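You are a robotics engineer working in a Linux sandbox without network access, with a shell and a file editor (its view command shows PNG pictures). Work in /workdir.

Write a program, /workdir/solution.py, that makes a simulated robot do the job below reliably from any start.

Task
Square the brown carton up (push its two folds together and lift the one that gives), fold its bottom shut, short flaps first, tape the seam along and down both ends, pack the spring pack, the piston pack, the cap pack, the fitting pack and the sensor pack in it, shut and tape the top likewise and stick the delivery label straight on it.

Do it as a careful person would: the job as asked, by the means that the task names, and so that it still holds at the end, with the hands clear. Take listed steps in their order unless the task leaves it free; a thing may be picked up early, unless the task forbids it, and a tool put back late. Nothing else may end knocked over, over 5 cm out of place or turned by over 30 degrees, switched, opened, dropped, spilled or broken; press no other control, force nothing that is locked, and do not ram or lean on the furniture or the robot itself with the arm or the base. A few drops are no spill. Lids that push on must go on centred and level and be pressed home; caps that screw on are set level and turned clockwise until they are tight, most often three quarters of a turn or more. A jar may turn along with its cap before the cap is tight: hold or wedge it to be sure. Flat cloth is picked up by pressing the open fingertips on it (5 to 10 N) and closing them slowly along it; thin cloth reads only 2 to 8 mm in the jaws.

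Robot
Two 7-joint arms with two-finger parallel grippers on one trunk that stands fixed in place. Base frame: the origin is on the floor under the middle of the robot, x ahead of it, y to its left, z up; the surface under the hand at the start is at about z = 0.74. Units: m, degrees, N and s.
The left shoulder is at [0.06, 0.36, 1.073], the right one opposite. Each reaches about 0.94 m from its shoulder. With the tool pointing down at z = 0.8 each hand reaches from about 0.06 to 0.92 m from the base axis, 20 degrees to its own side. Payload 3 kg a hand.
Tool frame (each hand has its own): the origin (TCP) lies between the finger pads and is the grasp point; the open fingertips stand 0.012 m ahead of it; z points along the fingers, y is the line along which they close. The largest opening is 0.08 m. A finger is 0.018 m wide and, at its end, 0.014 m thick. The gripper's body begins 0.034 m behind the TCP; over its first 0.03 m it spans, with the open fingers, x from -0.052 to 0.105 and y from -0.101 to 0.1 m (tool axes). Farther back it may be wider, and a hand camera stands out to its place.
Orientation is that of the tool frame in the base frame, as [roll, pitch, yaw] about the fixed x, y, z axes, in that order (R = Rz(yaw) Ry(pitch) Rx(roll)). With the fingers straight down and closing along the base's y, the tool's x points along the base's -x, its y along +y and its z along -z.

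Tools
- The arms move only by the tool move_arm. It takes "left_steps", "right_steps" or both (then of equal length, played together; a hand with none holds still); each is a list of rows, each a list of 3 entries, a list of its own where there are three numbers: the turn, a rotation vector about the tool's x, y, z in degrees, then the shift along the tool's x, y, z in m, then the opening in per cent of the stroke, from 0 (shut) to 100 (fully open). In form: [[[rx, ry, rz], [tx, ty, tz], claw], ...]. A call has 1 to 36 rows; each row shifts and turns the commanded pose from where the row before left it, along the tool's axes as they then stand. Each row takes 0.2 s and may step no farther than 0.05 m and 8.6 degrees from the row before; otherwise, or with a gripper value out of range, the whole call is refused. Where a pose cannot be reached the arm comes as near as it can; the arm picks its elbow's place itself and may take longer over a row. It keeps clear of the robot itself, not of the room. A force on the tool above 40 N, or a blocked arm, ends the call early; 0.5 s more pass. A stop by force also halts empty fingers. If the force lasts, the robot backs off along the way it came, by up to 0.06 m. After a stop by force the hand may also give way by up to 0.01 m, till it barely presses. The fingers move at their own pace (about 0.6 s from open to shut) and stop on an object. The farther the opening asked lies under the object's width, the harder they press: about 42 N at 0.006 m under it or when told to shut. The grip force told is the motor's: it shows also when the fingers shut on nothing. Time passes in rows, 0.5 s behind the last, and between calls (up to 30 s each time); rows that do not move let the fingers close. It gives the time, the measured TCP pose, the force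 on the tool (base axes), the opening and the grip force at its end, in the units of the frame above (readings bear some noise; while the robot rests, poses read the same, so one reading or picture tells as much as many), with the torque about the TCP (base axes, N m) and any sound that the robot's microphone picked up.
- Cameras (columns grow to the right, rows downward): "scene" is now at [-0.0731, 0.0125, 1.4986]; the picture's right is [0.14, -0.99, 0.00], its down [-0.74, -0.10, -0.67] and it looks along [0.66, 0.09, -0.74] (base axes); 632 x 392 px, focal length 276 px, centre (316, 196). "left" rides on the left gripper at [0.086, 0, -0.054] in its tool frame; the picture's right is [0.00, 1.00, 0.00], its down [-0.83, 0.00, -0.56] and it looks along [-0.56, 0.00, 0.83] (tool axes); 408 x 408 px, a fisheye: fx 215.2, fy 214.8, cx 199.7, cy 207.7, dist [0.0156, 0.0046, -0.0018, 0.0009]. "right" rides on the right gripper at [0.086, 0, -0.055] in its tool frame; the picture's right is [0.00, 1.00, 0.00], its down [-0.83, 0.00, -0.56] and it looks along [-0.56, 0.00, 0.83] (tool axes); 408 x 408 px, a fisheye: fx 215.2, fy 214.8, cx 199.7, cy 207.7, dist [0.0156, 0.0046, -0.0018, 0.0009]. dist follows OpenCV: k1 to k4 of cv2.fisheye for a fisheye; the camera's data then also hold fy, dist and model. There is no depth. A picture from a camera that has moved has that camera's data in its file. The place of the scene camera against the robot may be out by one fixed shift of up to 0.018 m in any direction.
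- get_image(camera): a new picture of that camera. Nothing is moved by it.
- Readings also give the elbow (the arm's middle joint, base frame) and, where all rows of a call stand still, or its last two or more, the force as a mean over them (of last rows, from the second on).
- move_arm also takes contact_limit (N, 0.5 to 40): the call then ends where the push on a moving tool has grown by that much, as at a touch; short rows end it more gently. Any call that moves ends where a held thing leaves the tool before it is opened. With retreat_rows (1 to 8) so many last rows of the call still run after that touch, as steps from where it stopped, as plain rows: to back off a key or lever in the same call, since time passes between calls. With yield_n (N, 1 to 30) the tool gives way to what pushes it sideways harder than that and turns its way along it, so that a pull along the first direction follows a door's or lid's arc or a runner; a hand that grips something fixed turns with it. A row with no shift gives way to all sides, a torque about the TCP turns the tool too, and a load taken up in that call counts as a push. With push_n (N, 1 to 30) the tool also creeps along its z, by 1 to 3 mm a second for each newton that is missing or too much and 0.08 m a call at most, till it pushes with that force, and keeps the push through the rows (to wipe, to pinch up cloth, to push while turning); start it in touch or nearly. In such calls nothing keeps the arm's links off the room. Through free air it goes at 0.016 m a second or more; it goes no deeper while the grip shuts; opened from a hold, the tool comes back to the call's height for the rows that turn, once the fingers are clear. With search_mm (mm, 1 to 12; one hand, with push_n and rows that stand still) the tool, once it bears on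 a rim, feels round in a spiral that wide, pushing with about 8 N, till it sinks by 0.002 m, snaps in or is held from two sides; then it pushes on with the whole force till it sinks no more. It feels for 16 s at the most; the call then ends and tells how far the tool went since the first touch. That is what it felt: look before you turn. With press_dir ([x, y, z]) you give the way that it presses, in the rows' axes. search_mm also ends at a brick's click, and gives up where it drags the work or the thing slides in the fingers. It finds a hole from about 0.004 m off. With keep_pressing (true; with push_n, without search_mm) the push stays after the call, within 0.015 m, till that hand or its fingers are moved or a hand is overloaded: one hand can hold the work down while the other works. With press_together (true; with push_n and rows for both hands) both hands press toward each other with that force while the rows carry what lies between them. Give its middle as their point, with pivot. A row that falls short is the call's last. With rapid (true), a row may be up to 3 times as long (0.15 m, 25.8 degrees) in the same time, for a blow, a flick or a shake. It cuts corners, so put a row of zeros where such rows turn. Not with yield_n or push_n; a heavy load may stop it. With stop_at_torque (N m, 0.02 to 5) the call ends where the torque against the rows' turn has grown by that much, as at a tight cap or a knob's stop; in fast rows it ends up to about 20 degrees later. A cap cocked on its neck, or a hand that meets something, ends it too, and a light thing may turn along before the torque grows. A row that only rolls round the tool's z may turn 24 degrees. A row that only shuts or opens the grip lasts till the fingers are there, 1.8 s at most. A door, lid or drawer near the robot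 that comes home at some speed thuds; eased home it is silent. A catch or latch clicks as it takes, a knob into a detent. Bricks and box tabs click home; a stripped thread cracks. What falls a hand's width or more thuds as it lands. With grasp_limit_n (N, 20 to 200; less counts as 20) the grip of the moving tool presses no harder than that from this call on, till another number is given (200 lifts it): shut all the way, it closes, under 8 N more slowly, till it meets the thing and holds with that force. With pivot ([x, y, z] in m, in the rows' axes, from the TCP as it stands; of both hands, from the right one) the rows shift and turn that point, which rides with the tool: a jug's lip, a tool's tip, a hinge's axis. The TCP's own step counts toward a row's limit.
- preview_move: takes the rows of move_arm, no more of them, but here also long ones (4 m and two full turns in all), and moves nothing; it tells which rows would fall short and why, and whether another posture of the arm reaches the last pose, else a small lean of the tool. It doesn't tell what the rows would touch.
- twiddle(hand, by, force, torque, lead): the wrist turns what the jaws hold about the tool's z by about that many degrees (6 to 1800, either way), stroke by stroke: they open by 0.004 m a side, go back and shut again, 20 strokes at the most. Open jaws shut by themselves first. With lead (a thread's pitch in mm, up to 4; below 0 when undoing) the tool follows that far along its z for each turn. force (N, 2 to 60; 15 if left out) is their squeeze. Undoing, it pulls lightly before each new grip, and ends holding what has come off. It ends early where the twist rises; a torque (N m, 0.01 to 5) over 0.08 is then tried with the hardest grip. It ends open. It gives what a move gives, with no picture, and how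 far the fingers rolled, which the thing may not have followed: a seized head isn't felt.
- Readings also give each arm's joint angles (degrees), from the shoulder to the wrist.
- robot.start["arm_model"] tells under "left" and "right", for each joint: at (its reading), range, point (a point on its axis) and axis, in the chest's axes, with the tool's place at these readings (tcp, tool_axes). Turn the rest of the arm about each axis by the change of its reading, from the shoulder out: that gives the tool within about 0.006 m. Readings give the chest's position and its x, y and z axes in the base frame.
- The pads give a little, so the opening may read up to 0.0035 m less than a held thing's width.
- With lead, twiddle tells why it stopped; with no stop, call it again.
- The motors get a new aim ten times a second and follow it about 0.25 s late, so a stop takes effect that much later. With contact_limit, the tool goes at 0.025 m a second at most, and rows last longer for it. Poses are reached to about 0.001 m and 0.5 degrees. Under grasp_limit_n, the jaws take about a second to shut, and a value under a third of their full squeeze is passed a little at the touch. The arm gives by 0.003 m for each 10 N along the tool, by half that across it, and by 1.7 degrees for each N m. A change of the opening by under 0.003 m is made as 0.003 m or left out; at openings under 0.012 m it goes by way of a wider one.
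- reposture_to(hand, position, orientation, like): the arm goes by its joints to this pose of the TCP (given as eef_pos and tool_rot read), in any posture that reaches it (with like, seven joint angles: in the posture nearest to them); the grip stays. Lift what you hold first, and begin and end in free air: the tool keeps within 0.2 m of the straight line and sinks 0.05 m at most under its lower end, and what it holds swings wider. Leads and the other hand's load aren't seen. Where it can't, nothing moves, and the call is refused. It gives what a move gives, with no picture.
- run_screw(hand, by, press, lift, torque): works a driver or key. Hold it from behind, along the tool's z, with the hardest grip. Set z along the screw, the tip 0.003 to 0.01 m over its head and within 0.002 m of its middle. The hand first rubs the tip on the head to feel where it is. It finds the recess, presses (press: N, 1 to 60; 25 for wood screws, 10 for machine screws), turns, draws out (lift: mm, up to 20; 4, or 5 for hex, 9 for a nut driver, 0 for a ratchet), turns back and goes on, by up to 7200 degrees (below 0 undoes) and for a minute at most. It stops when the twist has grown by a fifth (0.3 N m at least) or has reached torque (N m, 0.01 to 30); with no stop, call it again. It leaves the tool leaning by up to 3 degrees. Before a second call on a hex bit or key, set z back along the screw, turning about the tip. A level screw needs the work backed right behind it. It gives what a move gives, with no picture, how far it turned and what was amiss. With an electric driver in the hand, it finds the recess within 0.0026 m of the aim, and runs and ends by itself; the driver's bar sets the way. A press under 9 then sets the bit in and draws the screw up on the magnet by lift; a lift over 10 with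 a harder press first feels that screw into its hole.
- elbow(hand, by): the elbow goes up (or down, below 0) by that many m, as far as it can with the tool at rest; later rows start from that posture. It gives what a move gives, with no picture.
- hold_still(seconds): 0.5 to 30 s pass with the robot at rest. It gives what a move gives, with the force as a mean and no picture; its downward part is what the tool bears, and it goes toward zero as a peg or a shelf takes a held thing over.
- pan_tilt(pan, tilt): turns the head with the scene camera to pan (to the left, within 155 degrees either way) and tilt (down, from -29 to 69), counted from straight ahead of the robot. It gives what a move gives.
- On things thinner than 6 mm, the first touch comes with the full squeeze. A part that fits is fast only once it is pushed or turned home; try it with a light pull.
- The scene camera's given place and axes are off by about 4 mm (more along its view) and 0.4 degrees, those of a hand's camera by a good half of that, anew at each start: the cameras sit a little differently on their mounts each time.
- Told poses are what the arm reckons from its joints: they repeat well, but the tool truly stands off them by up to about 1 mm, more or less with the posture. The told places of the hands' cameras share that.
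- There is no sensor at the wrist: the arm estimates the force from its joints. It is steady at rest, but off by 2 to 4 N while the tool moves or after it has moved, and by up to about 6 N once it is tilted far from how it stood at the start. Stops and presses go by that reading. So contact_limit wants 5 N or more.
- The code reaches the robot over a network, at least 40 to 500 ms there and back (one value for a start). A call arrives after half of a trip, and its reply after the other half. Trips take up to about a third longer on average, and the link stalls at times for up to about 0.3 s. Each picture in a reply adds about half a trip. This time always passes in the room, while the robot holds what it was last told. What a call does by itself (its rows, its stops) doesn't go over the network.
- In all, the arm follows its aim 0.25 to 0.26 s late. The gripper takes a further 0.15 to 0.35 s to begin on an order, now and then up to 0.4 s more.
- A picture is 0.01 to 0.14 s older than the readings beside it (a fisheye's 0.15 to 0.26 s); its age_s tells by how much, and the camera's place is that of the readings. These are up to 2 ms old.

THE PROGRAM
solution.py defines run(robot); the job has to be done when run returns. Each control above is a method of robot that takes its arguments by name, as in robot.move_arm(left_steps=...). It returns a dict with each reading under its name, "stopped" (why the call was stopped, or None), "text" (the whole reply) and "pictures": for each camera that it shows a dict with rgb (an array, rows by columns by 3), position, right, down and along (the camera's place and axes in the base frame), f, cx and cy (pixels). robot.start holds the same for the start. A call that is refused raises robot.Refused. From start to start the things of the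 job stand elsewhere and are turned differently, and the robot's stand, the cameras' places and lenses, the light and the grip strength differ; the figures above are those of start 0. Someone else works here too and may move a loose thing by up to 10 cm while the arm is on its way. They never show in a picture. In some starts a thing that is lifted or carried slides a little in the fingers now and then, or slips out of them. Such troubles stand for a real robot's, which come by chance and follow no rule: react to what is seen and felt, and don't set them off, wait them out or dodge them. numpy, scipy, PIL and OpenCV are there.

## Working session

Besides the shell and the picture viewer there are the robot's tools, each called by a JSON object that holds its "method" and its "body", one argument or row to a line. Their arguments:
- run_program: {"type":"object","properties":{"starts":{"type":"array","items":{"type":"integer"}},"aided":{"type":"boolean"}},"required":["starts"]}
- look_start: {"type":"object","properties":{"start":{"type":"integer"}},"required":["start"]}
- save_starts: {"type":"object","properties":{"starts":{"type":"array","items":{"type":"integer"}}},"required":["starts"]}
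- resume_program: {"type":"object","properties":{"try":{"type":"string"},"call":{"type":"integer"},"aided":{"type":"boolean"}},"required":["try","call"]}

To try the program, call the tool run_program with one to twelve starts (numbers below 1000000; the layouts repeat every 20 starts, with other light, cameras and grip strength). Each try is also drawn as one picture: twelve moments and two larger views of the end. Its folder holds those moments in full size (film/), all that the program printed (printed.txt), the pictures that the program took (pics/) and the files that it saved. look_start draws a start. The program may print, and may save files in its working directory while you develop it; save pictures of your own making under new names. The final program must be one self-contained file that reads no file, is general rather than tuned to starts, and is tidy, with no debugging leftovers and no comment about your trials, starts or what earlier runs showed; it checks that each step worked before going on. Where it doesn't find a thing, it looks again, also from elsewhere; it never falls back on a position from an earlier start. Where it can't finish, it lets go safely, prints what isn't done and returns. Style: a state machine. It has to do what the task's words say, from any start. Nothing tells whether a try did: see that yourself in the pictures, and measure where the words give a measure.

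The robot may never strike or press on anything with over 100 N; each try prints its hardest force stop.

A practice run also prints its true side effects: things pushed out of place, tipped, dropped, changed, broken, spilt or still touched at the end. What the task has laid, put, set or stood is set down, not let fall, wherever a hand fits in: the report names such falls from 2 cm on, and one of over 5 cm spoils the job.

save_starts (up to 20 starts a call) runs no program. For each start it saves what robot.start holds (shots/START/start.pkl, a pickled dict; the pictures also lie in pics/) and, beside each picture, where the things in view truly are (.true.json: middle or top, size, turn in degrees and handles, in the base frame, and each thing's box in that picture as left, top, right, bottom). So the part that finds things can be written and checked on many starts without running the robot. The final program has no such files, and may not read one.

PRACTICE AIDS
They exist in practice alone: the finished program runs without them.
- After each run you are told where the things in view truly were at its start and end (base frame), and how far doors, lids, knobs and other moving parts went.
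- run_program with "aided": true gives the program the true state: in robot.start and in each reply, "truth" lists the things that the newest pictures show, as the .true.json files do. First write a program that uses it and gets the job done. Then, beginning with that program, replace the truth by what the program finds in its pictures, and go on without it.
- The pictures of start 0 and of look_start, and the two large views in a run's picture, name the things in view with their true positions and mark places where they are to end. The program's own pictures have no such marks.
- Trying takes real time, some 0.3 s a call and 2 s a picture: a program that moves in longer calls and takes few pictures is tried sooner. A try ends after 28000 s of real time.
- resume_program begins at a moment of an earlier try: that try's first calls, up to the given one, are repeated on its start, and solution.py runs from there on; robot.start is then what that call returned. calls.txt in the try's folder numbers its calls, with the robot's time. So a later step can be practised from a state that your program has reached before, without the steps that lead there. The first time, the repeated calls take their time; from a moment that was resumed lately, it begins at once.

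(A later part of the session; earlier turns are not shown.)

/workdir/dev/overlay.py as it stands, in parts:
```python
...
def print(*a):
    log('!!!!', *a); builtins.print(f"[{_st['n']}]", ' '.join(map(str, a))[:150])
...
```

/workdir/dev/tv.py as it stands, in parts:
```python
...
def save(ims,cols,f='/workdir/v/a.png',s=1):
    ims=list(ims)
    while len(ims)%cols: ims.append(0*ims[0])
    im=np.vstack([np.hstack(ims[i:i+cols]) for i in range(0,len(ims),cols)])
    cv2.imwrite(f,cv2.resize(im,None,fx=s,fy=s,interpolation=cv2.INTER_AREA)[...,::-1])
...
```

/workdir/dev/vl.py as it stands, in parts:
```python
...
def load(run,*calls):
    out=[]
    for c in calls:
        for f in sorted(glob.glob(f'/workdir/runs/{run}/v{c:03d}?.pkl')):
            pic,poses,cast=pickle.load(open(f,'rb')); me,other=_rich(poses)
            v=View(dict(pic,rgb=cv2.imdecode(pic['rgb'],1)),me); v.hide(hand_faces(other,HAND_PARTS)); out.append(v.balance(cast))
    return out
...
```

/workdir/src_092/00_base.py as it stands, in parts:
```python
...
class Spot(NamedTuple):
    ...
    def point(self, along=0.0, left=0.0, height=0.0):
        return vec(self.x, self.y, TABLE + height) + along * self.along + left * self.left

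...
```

View /tmp/far.png

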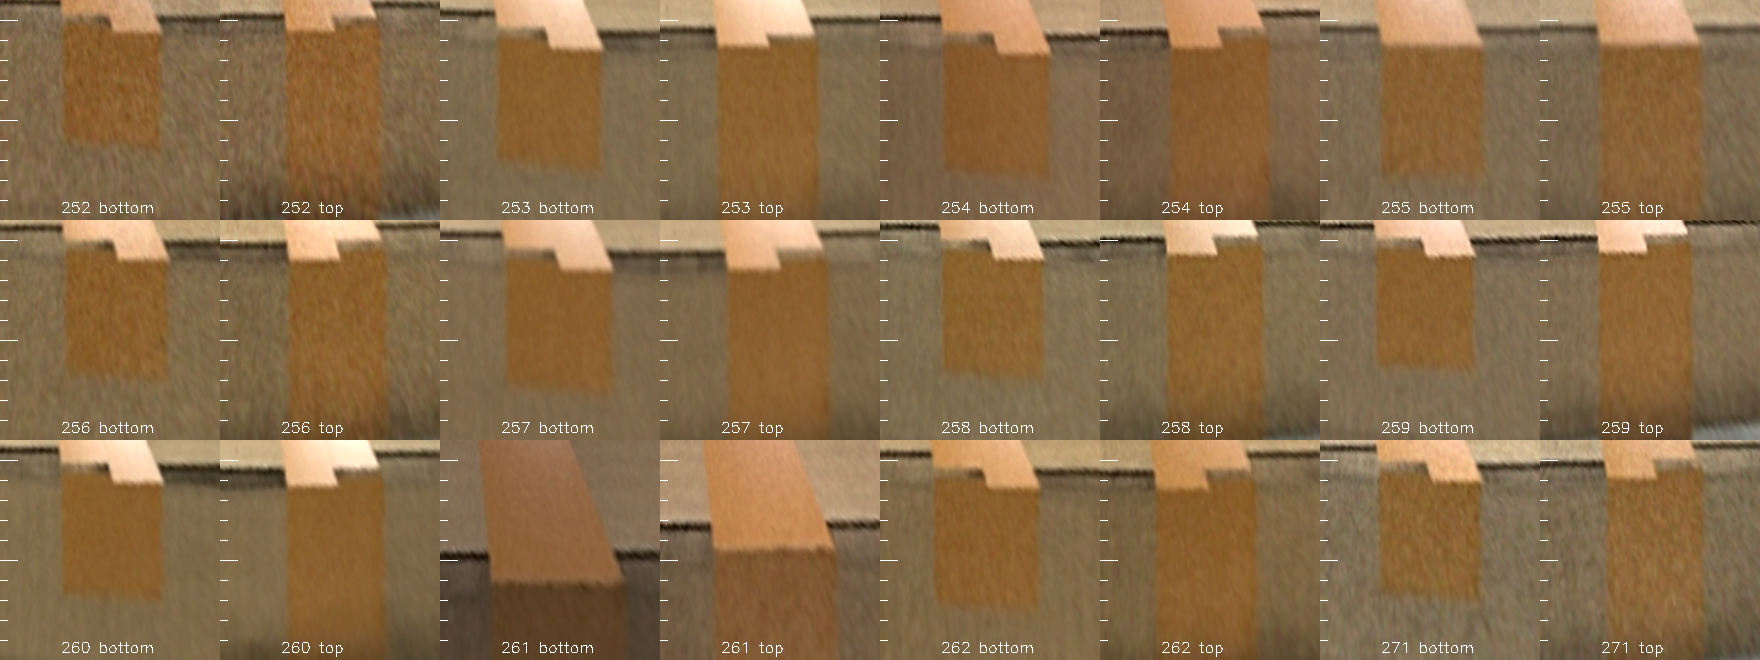

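```bash
cd /workdir; python3 - <<'E'
import glob,json
for f in sorted(glob.glob('runs/093_start252/pics/*_left.json'))[-22:]:
    j=json.load(open(f)); print(f[-14:],j['position'],j['along'])
E
grep -n "    def pack" -A62 solution.py
```

```text
/268_left.json [0.4278, 0.0015, 1.153] [0.5511, -0.6578, -0.5134]
/284_left.json [0.428, -0.0001, 1.1534] [0.5549, -0.6565, -0.5109]
/297_left.json [0.4272, 0.0022, 1.1533] [0.5479, -0.6629, -0.5103]
/303_left.json [0.406, 0.2085, 0.9824] [-0.0198, -0.2081, -0.9779]
/316_left.json [0.5766, -0.211, 1.0735] [0.0053, 0.2114, -0.9774]
/321_left.json [0.809, 0.153, 0.9801] [0.0413, 0.2044, -0.978]
/333_left.json [0.578, -0.211, 1.0709] [0.0062, 0.2172, -0.9762]
/338_left.json [0.4109, 0.2277, 0.9919] [0.2073, -0.0247, -0.978]
/350_left.json [0.5791, -0.2096, 1.0736] [0.0054, 0.2126, -0.9771]
/354_left.json [0.5573, 0.2739, 0.9795] [-0.0697, 0.1962, -0.9781]
/367_left.json [0.5799, -0.2107, 1.072] [0.0066, 0.2147, -0.9766]
/371_left.json [0.4396, 0.3611, 0.9847] [0.0265, -0.2101, -0.9773]
/384_left.json [0.5772, -0.2112, 1.0732] [0.0044, 0.2088, -0.9779]
/387_left.json [0.4313, 0.0026, 1.1534] [0.5401, -0.6695, -0.5099]
/397_left.json [0.4394, 0.002, 1.1539] [0.5348, -0.6727, -0.5114]
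/408_left.json [0.4461, 0.0032, 1.1535] [0.5379, -0.6709, -0.5105]
/425_left.json [0.4411, 0.0024, 1.1537] [0.5375, -0.6699, -0.5121]
/434_left.json [0.3336, -0.1054, 1.1523] [0.7869, -0.346, -0.5109]
/477_left.json [0.3349, -0.102, 1.1534] [0.7841, -0.3472, -0.5144]
/493_left.json [0.428, 0.0011, 1.1528] [0.5518, -0.6622, -0.5071]
/498_left.json [0.4939, 0.2166, 1.0024] [0.6967, 0.0021, -0.7174]
/524_left.json [0.4287, 0.0006, 1.153] [0.5539, -0.6593, -0.5085]
484:    def pack(self, colour, on_card=False, growth=0):
485-        """The patches of a pack's colour, with the white labels inside them filled in.
486-
487-        They grow by so many pixels into what has the colour faintly, as the thin rim of a far pack has.
488-        """
489-        if colour == WHITE:
490-            return self.white()
491-        tint = self.tinted(colour, on_card)
492-        if on_card and colour[0] > 0:       # on the box's dark floor, colour bleeds outward and grain looks warm
493-            glow = tint * np.exp(self.light)
494-            tint = tint * ramp(glow / (cv2.dilate(glow, np.ones((9, 9))) + 1e-6), 0.3, 0.6)
495-            _, labels, stats, _ = cv2.connectedComponentsWithStats((tint > 0.45).astype(np.uint8))
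496-            tint = tint * ((stats[labels, cv2.CC_STAT_AREA] > 40) & (labels > 0))
497-        core = ((tint > 0.55) & self.free).astype(np.uint8)
498-        faint = (tint > (0.36 if colour[0] > 0 else 0.2)) & self.free
499-        for _ in range(growth):
500-            core = cv2.dilate(core, np.ones((3, 3))) & faint
501-        filled = np.zeros_like(core)
502-        outlines, _ = cv2.findContours(cv2.morphologyEx(core, cv2.MORPH_CLOSE, np.ones((7, 7))),
503-                                       cv2.RETR_EXTERNAL, cv2.CHAIN_APPROX_SIMPLE)
504-        for hull in map(cv2.convexHull, outlines):
505-            if cv2.contourArea(hull) < 0.3 * self.picture["f"] ** 2:
506-                cv2.fillConvexPoly(filled, hull, 1)
507-        return np.maximum(blur(filled, 0.8), tint * cv2.dilate(filled, np.ones((7, 7))))
508-
509-
510-def layers(views, shade):
511-    """The views, each with a shade made of it."""
512-    return [(view, shade(view)) for view in views]
513-
514-
515-CELL = 0.004
516-GROUND_X, GROUND_Y = np.arange(0.28, 1.15, CELL), np.arange(-0.85, 0.55, CELL)
517-
518-
519-def ground(height):
520-    """A level grid of points over the table."""
521-    x, y = np.meshgrid(GROUND_X, GROUND_Y, indexing="ij")
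522-    return np.stack([x, y, np.full_like(x, TABLE + height)], -1)
523-
524-
525-def plan_view(shaded, height):
526-    """The shades laid on a level grid, nearer views counting more."""
527-    points = ground(height)
528-    total, weights = 0, 1e-6
529-    for view, shade in shaded:
530-        pixels = view.project(points)
531-        weight = (sample(view.free, pixels) > 0.99) / np.linalg.norm(points - view.eye, axis=-1) ** 6
532-        total = total + weight * sample(shade, pixels)
533-        weights = weights + weight
534-    return (total / weights).astype(np.float32)
535-
536-
537-def read_plan(plan, points):
538-    return sample(plan, (points[:, 1::-1] - (GROUND_Y[0], GROUND_X[0])) / CELL)
539-
540-
541-def peaks(plan, size, count):
542-    """The middles of the strongest patches of about that size."""
543-    cells = int(size / CELL) | 1
544-    plan = blur(cv2.blur(plan, (cells, cells)), 2)
545-    for _ in range(count):
546-        i, j = np.unravel_index(plan.argmax(), plan.shape)
--
1449:    def pack_area(self):
1450-        return cv2.erode(self.area, np.ones((5, 5))) * (np.hypot(GROUND_X[:, None], GROUND_Y) < 1.0)
1451-
1452-    def find_packs(self, views, names):
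1453-        """Looks for the named packs on the table and returns the names of those it finds."""
1454-        found = []
1455-        for name in sorted(names, key=lambda n: self.packs[n].colour == WHITE):
1456-            pack = self.packs[name]
1457-            ways = pack.ways_to_lie() if name in self.upset else [pack]
1458-            pack = find_pack(self.masked(views, pack), ways, self.pack_area())
1459-            if pack and self.table_margin(pack.spot.point()[None]) > 0:
1460-                self.packs[name] = pack
1461-                found.append(name)
1462-        return found
1463-
1464-    def find_neighbours(self, views, pack):
1465-        """Looks whether the packs round this one still lie where they did."""
1466-        self.find_packs(views, [other.name for other in self.packs.values()
1467-                                if other != pack and other.spot and other.spot.distance(pack.spot) < 0.2])
1468-
1469-    def close_looks(self, views, pack):
1470-        """Poses from which the left hand has a close look at the places where the pack may be."""
1471-        patches = layers(self.masked(views, pack), lambda view: view.pack(pack.colour, growth=FAINT_GROWTH))
1472-        for x, y in pack_places(patches, pack, self.pack_area()):
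1473-            poses = [within_reach("left", Pose(vec(x, y, TABLE + height), DOWN, OPEN))
1474-                     for height in (0.16, 0.2, 0.25, 0.32)]
1475-            yield safest(poses, lambda pose: [hand_clearance(pose, self.obstacles())], lambda pose: pose.at[2], 0.03)[0]
1476-
1477-    def table_margin(self, points):
1478-        """How far the points stay inside the table's usable part."""
1479-        return read_plan(cv2.distanceTransform(self.area.astype(np.uint8), cv2.DIST_L2, 3) * CELL, points).min()
1480-
1481-    def feeder_blocks(self):
1482-        return [feeder_block(self.label), label_block(self.label, FEEDER[2])]
1483-
1484-    def fixtures(self):
1485-        """What has to stay in its place."""
1486-        return self.feeder_blocks() + list(gun_blocks(self.gun)) + leaflet_blocks(self.leaflet)
1487-
1488-    def clutter(self):
1489-        """What might be taken for card."""
1490-        warm_packs = [pack.block() for pack in self.packs.values() if pack.spot and pack.colour[0] > 0]
1491-        return warm_packs + list(gun_blocks(self.gun))
1492-
1493-    def obstacles(self, but=None):
1494-        if not self.work:
1495-            return []
1496-        packs = [pack.block() for pack in self.packs.values() if pack.spot and pack.name != but]
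1497-        return packs + [bounds(*self.carton)] + self.fixtures()
1498-
1499-    def opening_spot(self):
1500-        """Where the flat carton has room to be opened."""
1501-        fixtures, now = self.fixtures(), flat_spot(self.carton[0])
1502-
1503-        def margins(flat):
1504-            wall = wall_spot(flat)
1505-            yield self.table_margin(wall.point()[None]) - 0.07
1506-            yield reach_margin("left", fold_stop(wall, 2))
1507-            for pose in (fold_nest(wall, 10, -0.015, 0.006), fold_stop(wall, 88, 0.01), fold_push(wall, 2, -0.011)):
1508-                yield hand_clearance(pose, fixtures) + 0.004
1509-            yield min(flat_block(flat).gap(block) for block in fixtures)
1510-            yield clearance(edge_points(lying_faces(wall, 122)).reshape(-1, 3), fixtures)
1511-        options = spots(np.arange(0.56, 0.72, 0.01), np.arange(-0.36, -0.04, 0.005), (0, -8, 8))
--
1572:    def packable(self, pack, box_zone, moved=None):
1573-        """Whether the pack can be taken when its turn comes, maybe with another one moved."""
1574-        packs = {**self.packs, **({moved.name: moved} if moved else {})}
1575-        later = list(packs.values())[list(packs).index(pack.name) + 1:]
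1576-        return bool(grasps(pack, [other.block() for other in later] + [box_zone] + self.fixtures(), True))
1577-
1578-    def in_the_way(self, pack, zones):
1579-        return intrudes(pack, zones) or not self.packable(pack, zones[-1])
1580-
1581-    def staging(self, pack, zones, picky):
1582-        """A grasp, and the pack at a free place outside the zones; or None.
1583-
1584-        If picky, the place leaves the hand room to pack this pack and the others.
1585-        """
1586-        now, blocks = pack.spot, self.obstacles(pack.name)
1587-        ways = grasps(pack, blocks, False)
1588-        ready = [other for other in self.packs.values() if other != pack and not self.in_the_way(other, zones)]
1589-
1590-        def setting_down(moved):
1591-            return safest(ways, lambda way: grasp_margins(pack_grasp(moved, *way), blocks), ways.index, 0.008)
1592-
1593-        def margins(moved):
1594-            block = moved.block()
1595-            yield min(zone.gap(block) for zone in zones[-4:])
1596-            yield min(other.gap(block) for other in blocks + zones[:-4]) - 0.015
1597-            yield self.table_margin(block.rim()) - 0.01
1598-            for other in ([moved] + ready) * picky:
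1599-                yield 1.0 if self.packable(other, zones[-1], moved) else -1.0
1600-            yield setting_down(moved)[1]
1601-        if not ways:
1602-            return None
1603-        places = [s for s in spots(np.arange(0.38, 0.86, 0.02), np.arange(-0.05, 0.5, 0.02), (0,))
1604-                  if clearance(s.point()[None], zones + blocks) > 0.03 and self.table_margin(s.point()[None]) > 0.035]
1605-        options = [pack.at(s._replace(yaw=now.yaw + turned)) for s in places for turned in range(-180, 180, 30)]
1606-        moved, margin = safest(options, margins,
1607-                               lambda p: p.spot.distance(now) + abs(p.spot.yaw - now.yaw) / 1500, 0.008)
1608-        return (setting_down(moved)[0], moved) if margin > 0.003 else None
1609-
1610-    def drag(self, pack):
1611-        """The hand, the pose and the shift that draw a hemmed-in pack into the open, or None."""
1612-        blocks = self.obstacles(pack.name)
1613-
1614-        def has_room(shift):
1615-            block, halfway = pack.shifted(shift).block(), pack.shifted(shift / 2).block()
1616-            return (self.table_margin(block.rim()) > 0.01 and min(other.gap(block) for other in blocks) > -0.003
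1617-                    and min(other.gap(halfway) for other in blocks if other.height[0] < 0.05) > -0.008)
1618-
1619-        def margins(option):
1620-            hand, pose, shift = option
1621-            for share in (0, 1, 0.5):
1622-                yield reach_margin(hand, pose.shifted(share * shift)) + 0.004
1623-                yield hand_clearance(pose.shifted(share * shift), blocks)
1624-        costs = {}
1625-        for shift in (length * heading(way) for length in (0.035, 0.06, 0.09, 0.12) for way in range(60, 301, 20)):
1626-            if has_room(shift):
1627-                freed = grasps(pack.shifted(shift), blocks, False)
1628-                if freed or shift[0] < -0.03:
1629-                    costs[tuple(shift)] = shift[0] + 1.2 * np.linalg.norm(shift) + (not freed)
1630-        touches = [(hand, drag_pose(pack, *angles)) for hand in HANDS
1631-                   for angles in itertools.product(range(0, 360, 20), (90, -90), (10, 17))]
1632-        options = [(hand, pose, vec(*shift)) for hand, pose in touches
1633-                   if min(margins((hand, pose, vec(0, 0, 0)))) > 0.002 for shift in costs]
1634-        option, margin = safest(options, margins, lambda o: costs[tuple(o[2])], 0.008)
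--
2396:    def pack(self):
2397-        """Puts the next pack in the box."""
2398-        scene, box = self.scene, self.box.spot
2399-        if not scene.packs:
2400-            self.finished(4)
2401-            return self.inspect
2402-        if self.packed and self.entries["repack"] < 3 and regrasp(box, self.packed):
2403-            return self.repack
2404-        pack = scene.next_pack()
2405-        floors = {2 * CARD, *(other.top for other in self.packed)}
2406-        fallen_in = [way._replace(floor=floor) for way in pack.ways_to_lie() for floor in floors]
2407-        if not pack.spot and self.see_packed(fallen_in):
2408-            return self.pack
2409-        self.find_lost_packs()
2410-        pack = scene.packs[pack.name]
2411-        ways = grasps(pack, scene.obstacles(pack.name), True)
2412-        if not ways:
2413-            return self.pack if self.free(pack) else self.give_way
2414-        stations = packing_way(box, pack, self.packed)
2415-        if not stations:
2416-            print(f"There is no room in the box for the {pack.name}.")
2417-            return None
2418-        if self.pick(pack, ways[0]):
2419-            over_box = packing_pose(box, pack, *stations[0]).at_height(TABLE + HINGE[True] + pack.height)
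2420-            self.go("left", over_box, pack.height)
2421-            self.stow(pack, stations)
2422-        return self.pack
2423-
2424-    def give_way(self):
2425-        """Slides the box away from the next pack, which the hand cannot get at."""
2426-        self.lead_by_flaps(self.scene.refuge(self.scene.next_pack()))
2427-        return self.retrieve
2428-
2429-    def retrieve(self):
2430-        """Brings that pack into the open, a step each time; then the box goes back."""
2431-        self.find_lost_packs()
2432-        pack = self.scene.next_pack()
2433-        if self.scene.in_the_way(pack, self.scene.work_zones()[-1:]) and self.free(pack):
2434-            return self.retrieve
2435-        return self.splay
2436-
2437-    def repack(self):
2438-        """Takes up again a pack that has come down too soon, and brings it to its place."""
2439-        arms, box = self.arms, self.box.spot
2440-        pose = regrasp(box, self.packed)
2441-        self.go_alone("left", pose.at_height(TABLE + 0.2))
2442-        arms.lead("left", pose.shifted(0.03 * Z), step=0.02)
2443-        pack = self.packed.pop()._replace(spot=None, floor=0.0)
2444-        self.scene.packs = {pack.name: pack, **self.scene.packs}
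2445-        self.feel_way("left", pose, pack.name)
2446-        arms.grip(["left"], pack.width - 0.001, 0.005, 30)
2447-        self.carrying = ("left",)
2448-        arms.lead("left", arms.aims["left"].shifted(0.035 * Z), step=0.01)
2449-        self.stow(pack, packing_way(box, pack, self.packed) or [(0.0, -0.012, 2 * CARD)])
2450-        return self.pack
2451-
2452-    def stow(self, pack, stations):
2453-        """Leads the held pack along its way in the box, again and a little higher if it catches, and lets it go."""
2454-        arms, box = self.arms, self.box.spot
2455-        way = [packing_pose(box, pack, *station) for station in stations]
2456-        arms.lead("left", way[0].shifted(0.03 * Z), step=0.015)
2457-        for rise in (0.0, 0.007):
2458-            arms.lead("left", *(pose.shifted(rise * Z) for pose in way), contact_limit=12)
```

```bash
cd /workdir; python3 - <<'E'
import glob,json
from PIL import Image, ImageDraw, ImageOps
M=Image.new('RGB',(440*4,360*3))
for k,d in enumerate(sorted(glob.glob('runs/093_start*'))):
    fs=[f for f in sorted(glob.glob(d+'/pics/*_left.json')) for j in [json.load(open(f))]
        if j['along'][2]<-.96 and 1.05<j['position'][2]<1.1 and j['position'][1]<0 and j['along'][1]>.15]
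    i=Image.open(fs[-1][:-4]+'png').convert('RGB').crop((90,110,310,290)).resize((440,360),Image.LANCZOS).point(lambda v:min(255,int(v*1.6)))
    ImageDraw.Draw(i).text((4,4),d[-3:],fill=(255,255,0)); M.paste(i,((k%4)*440,(k//4)*360))
M.save('/tmp/in.png')
E
```

```text
(no output)
```

View /tmp/in.png

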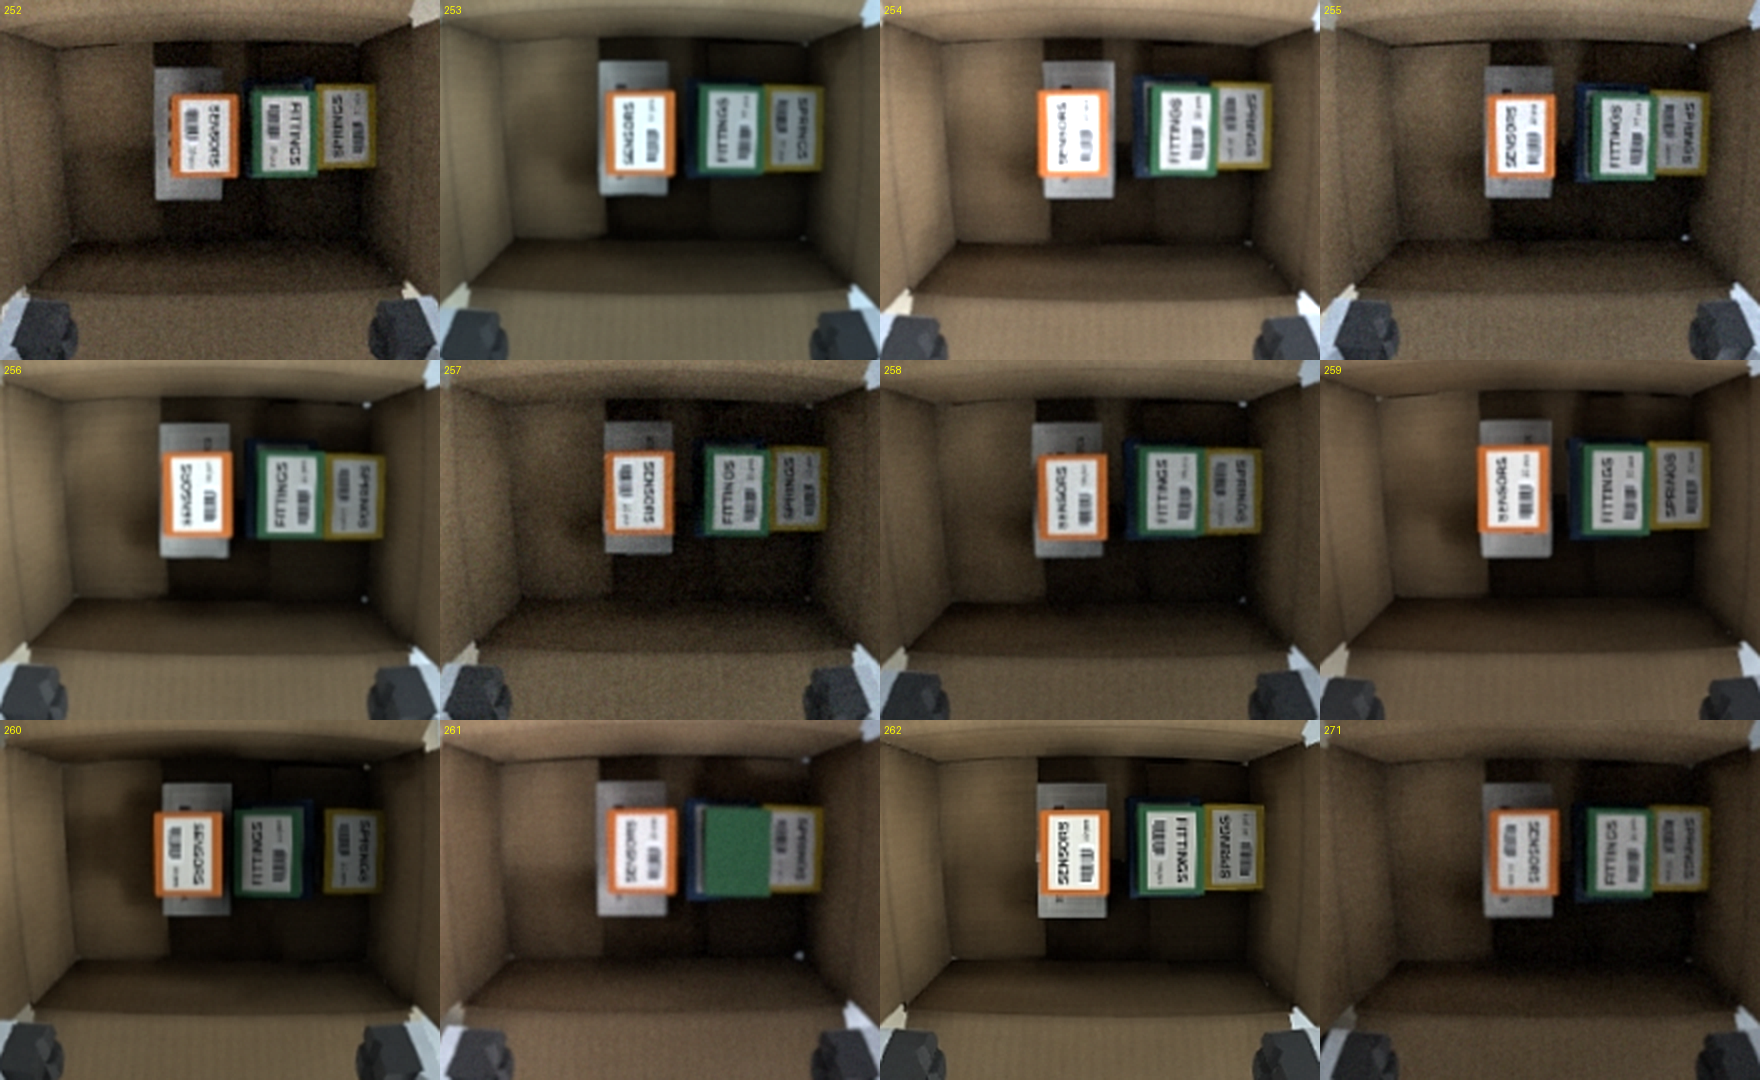

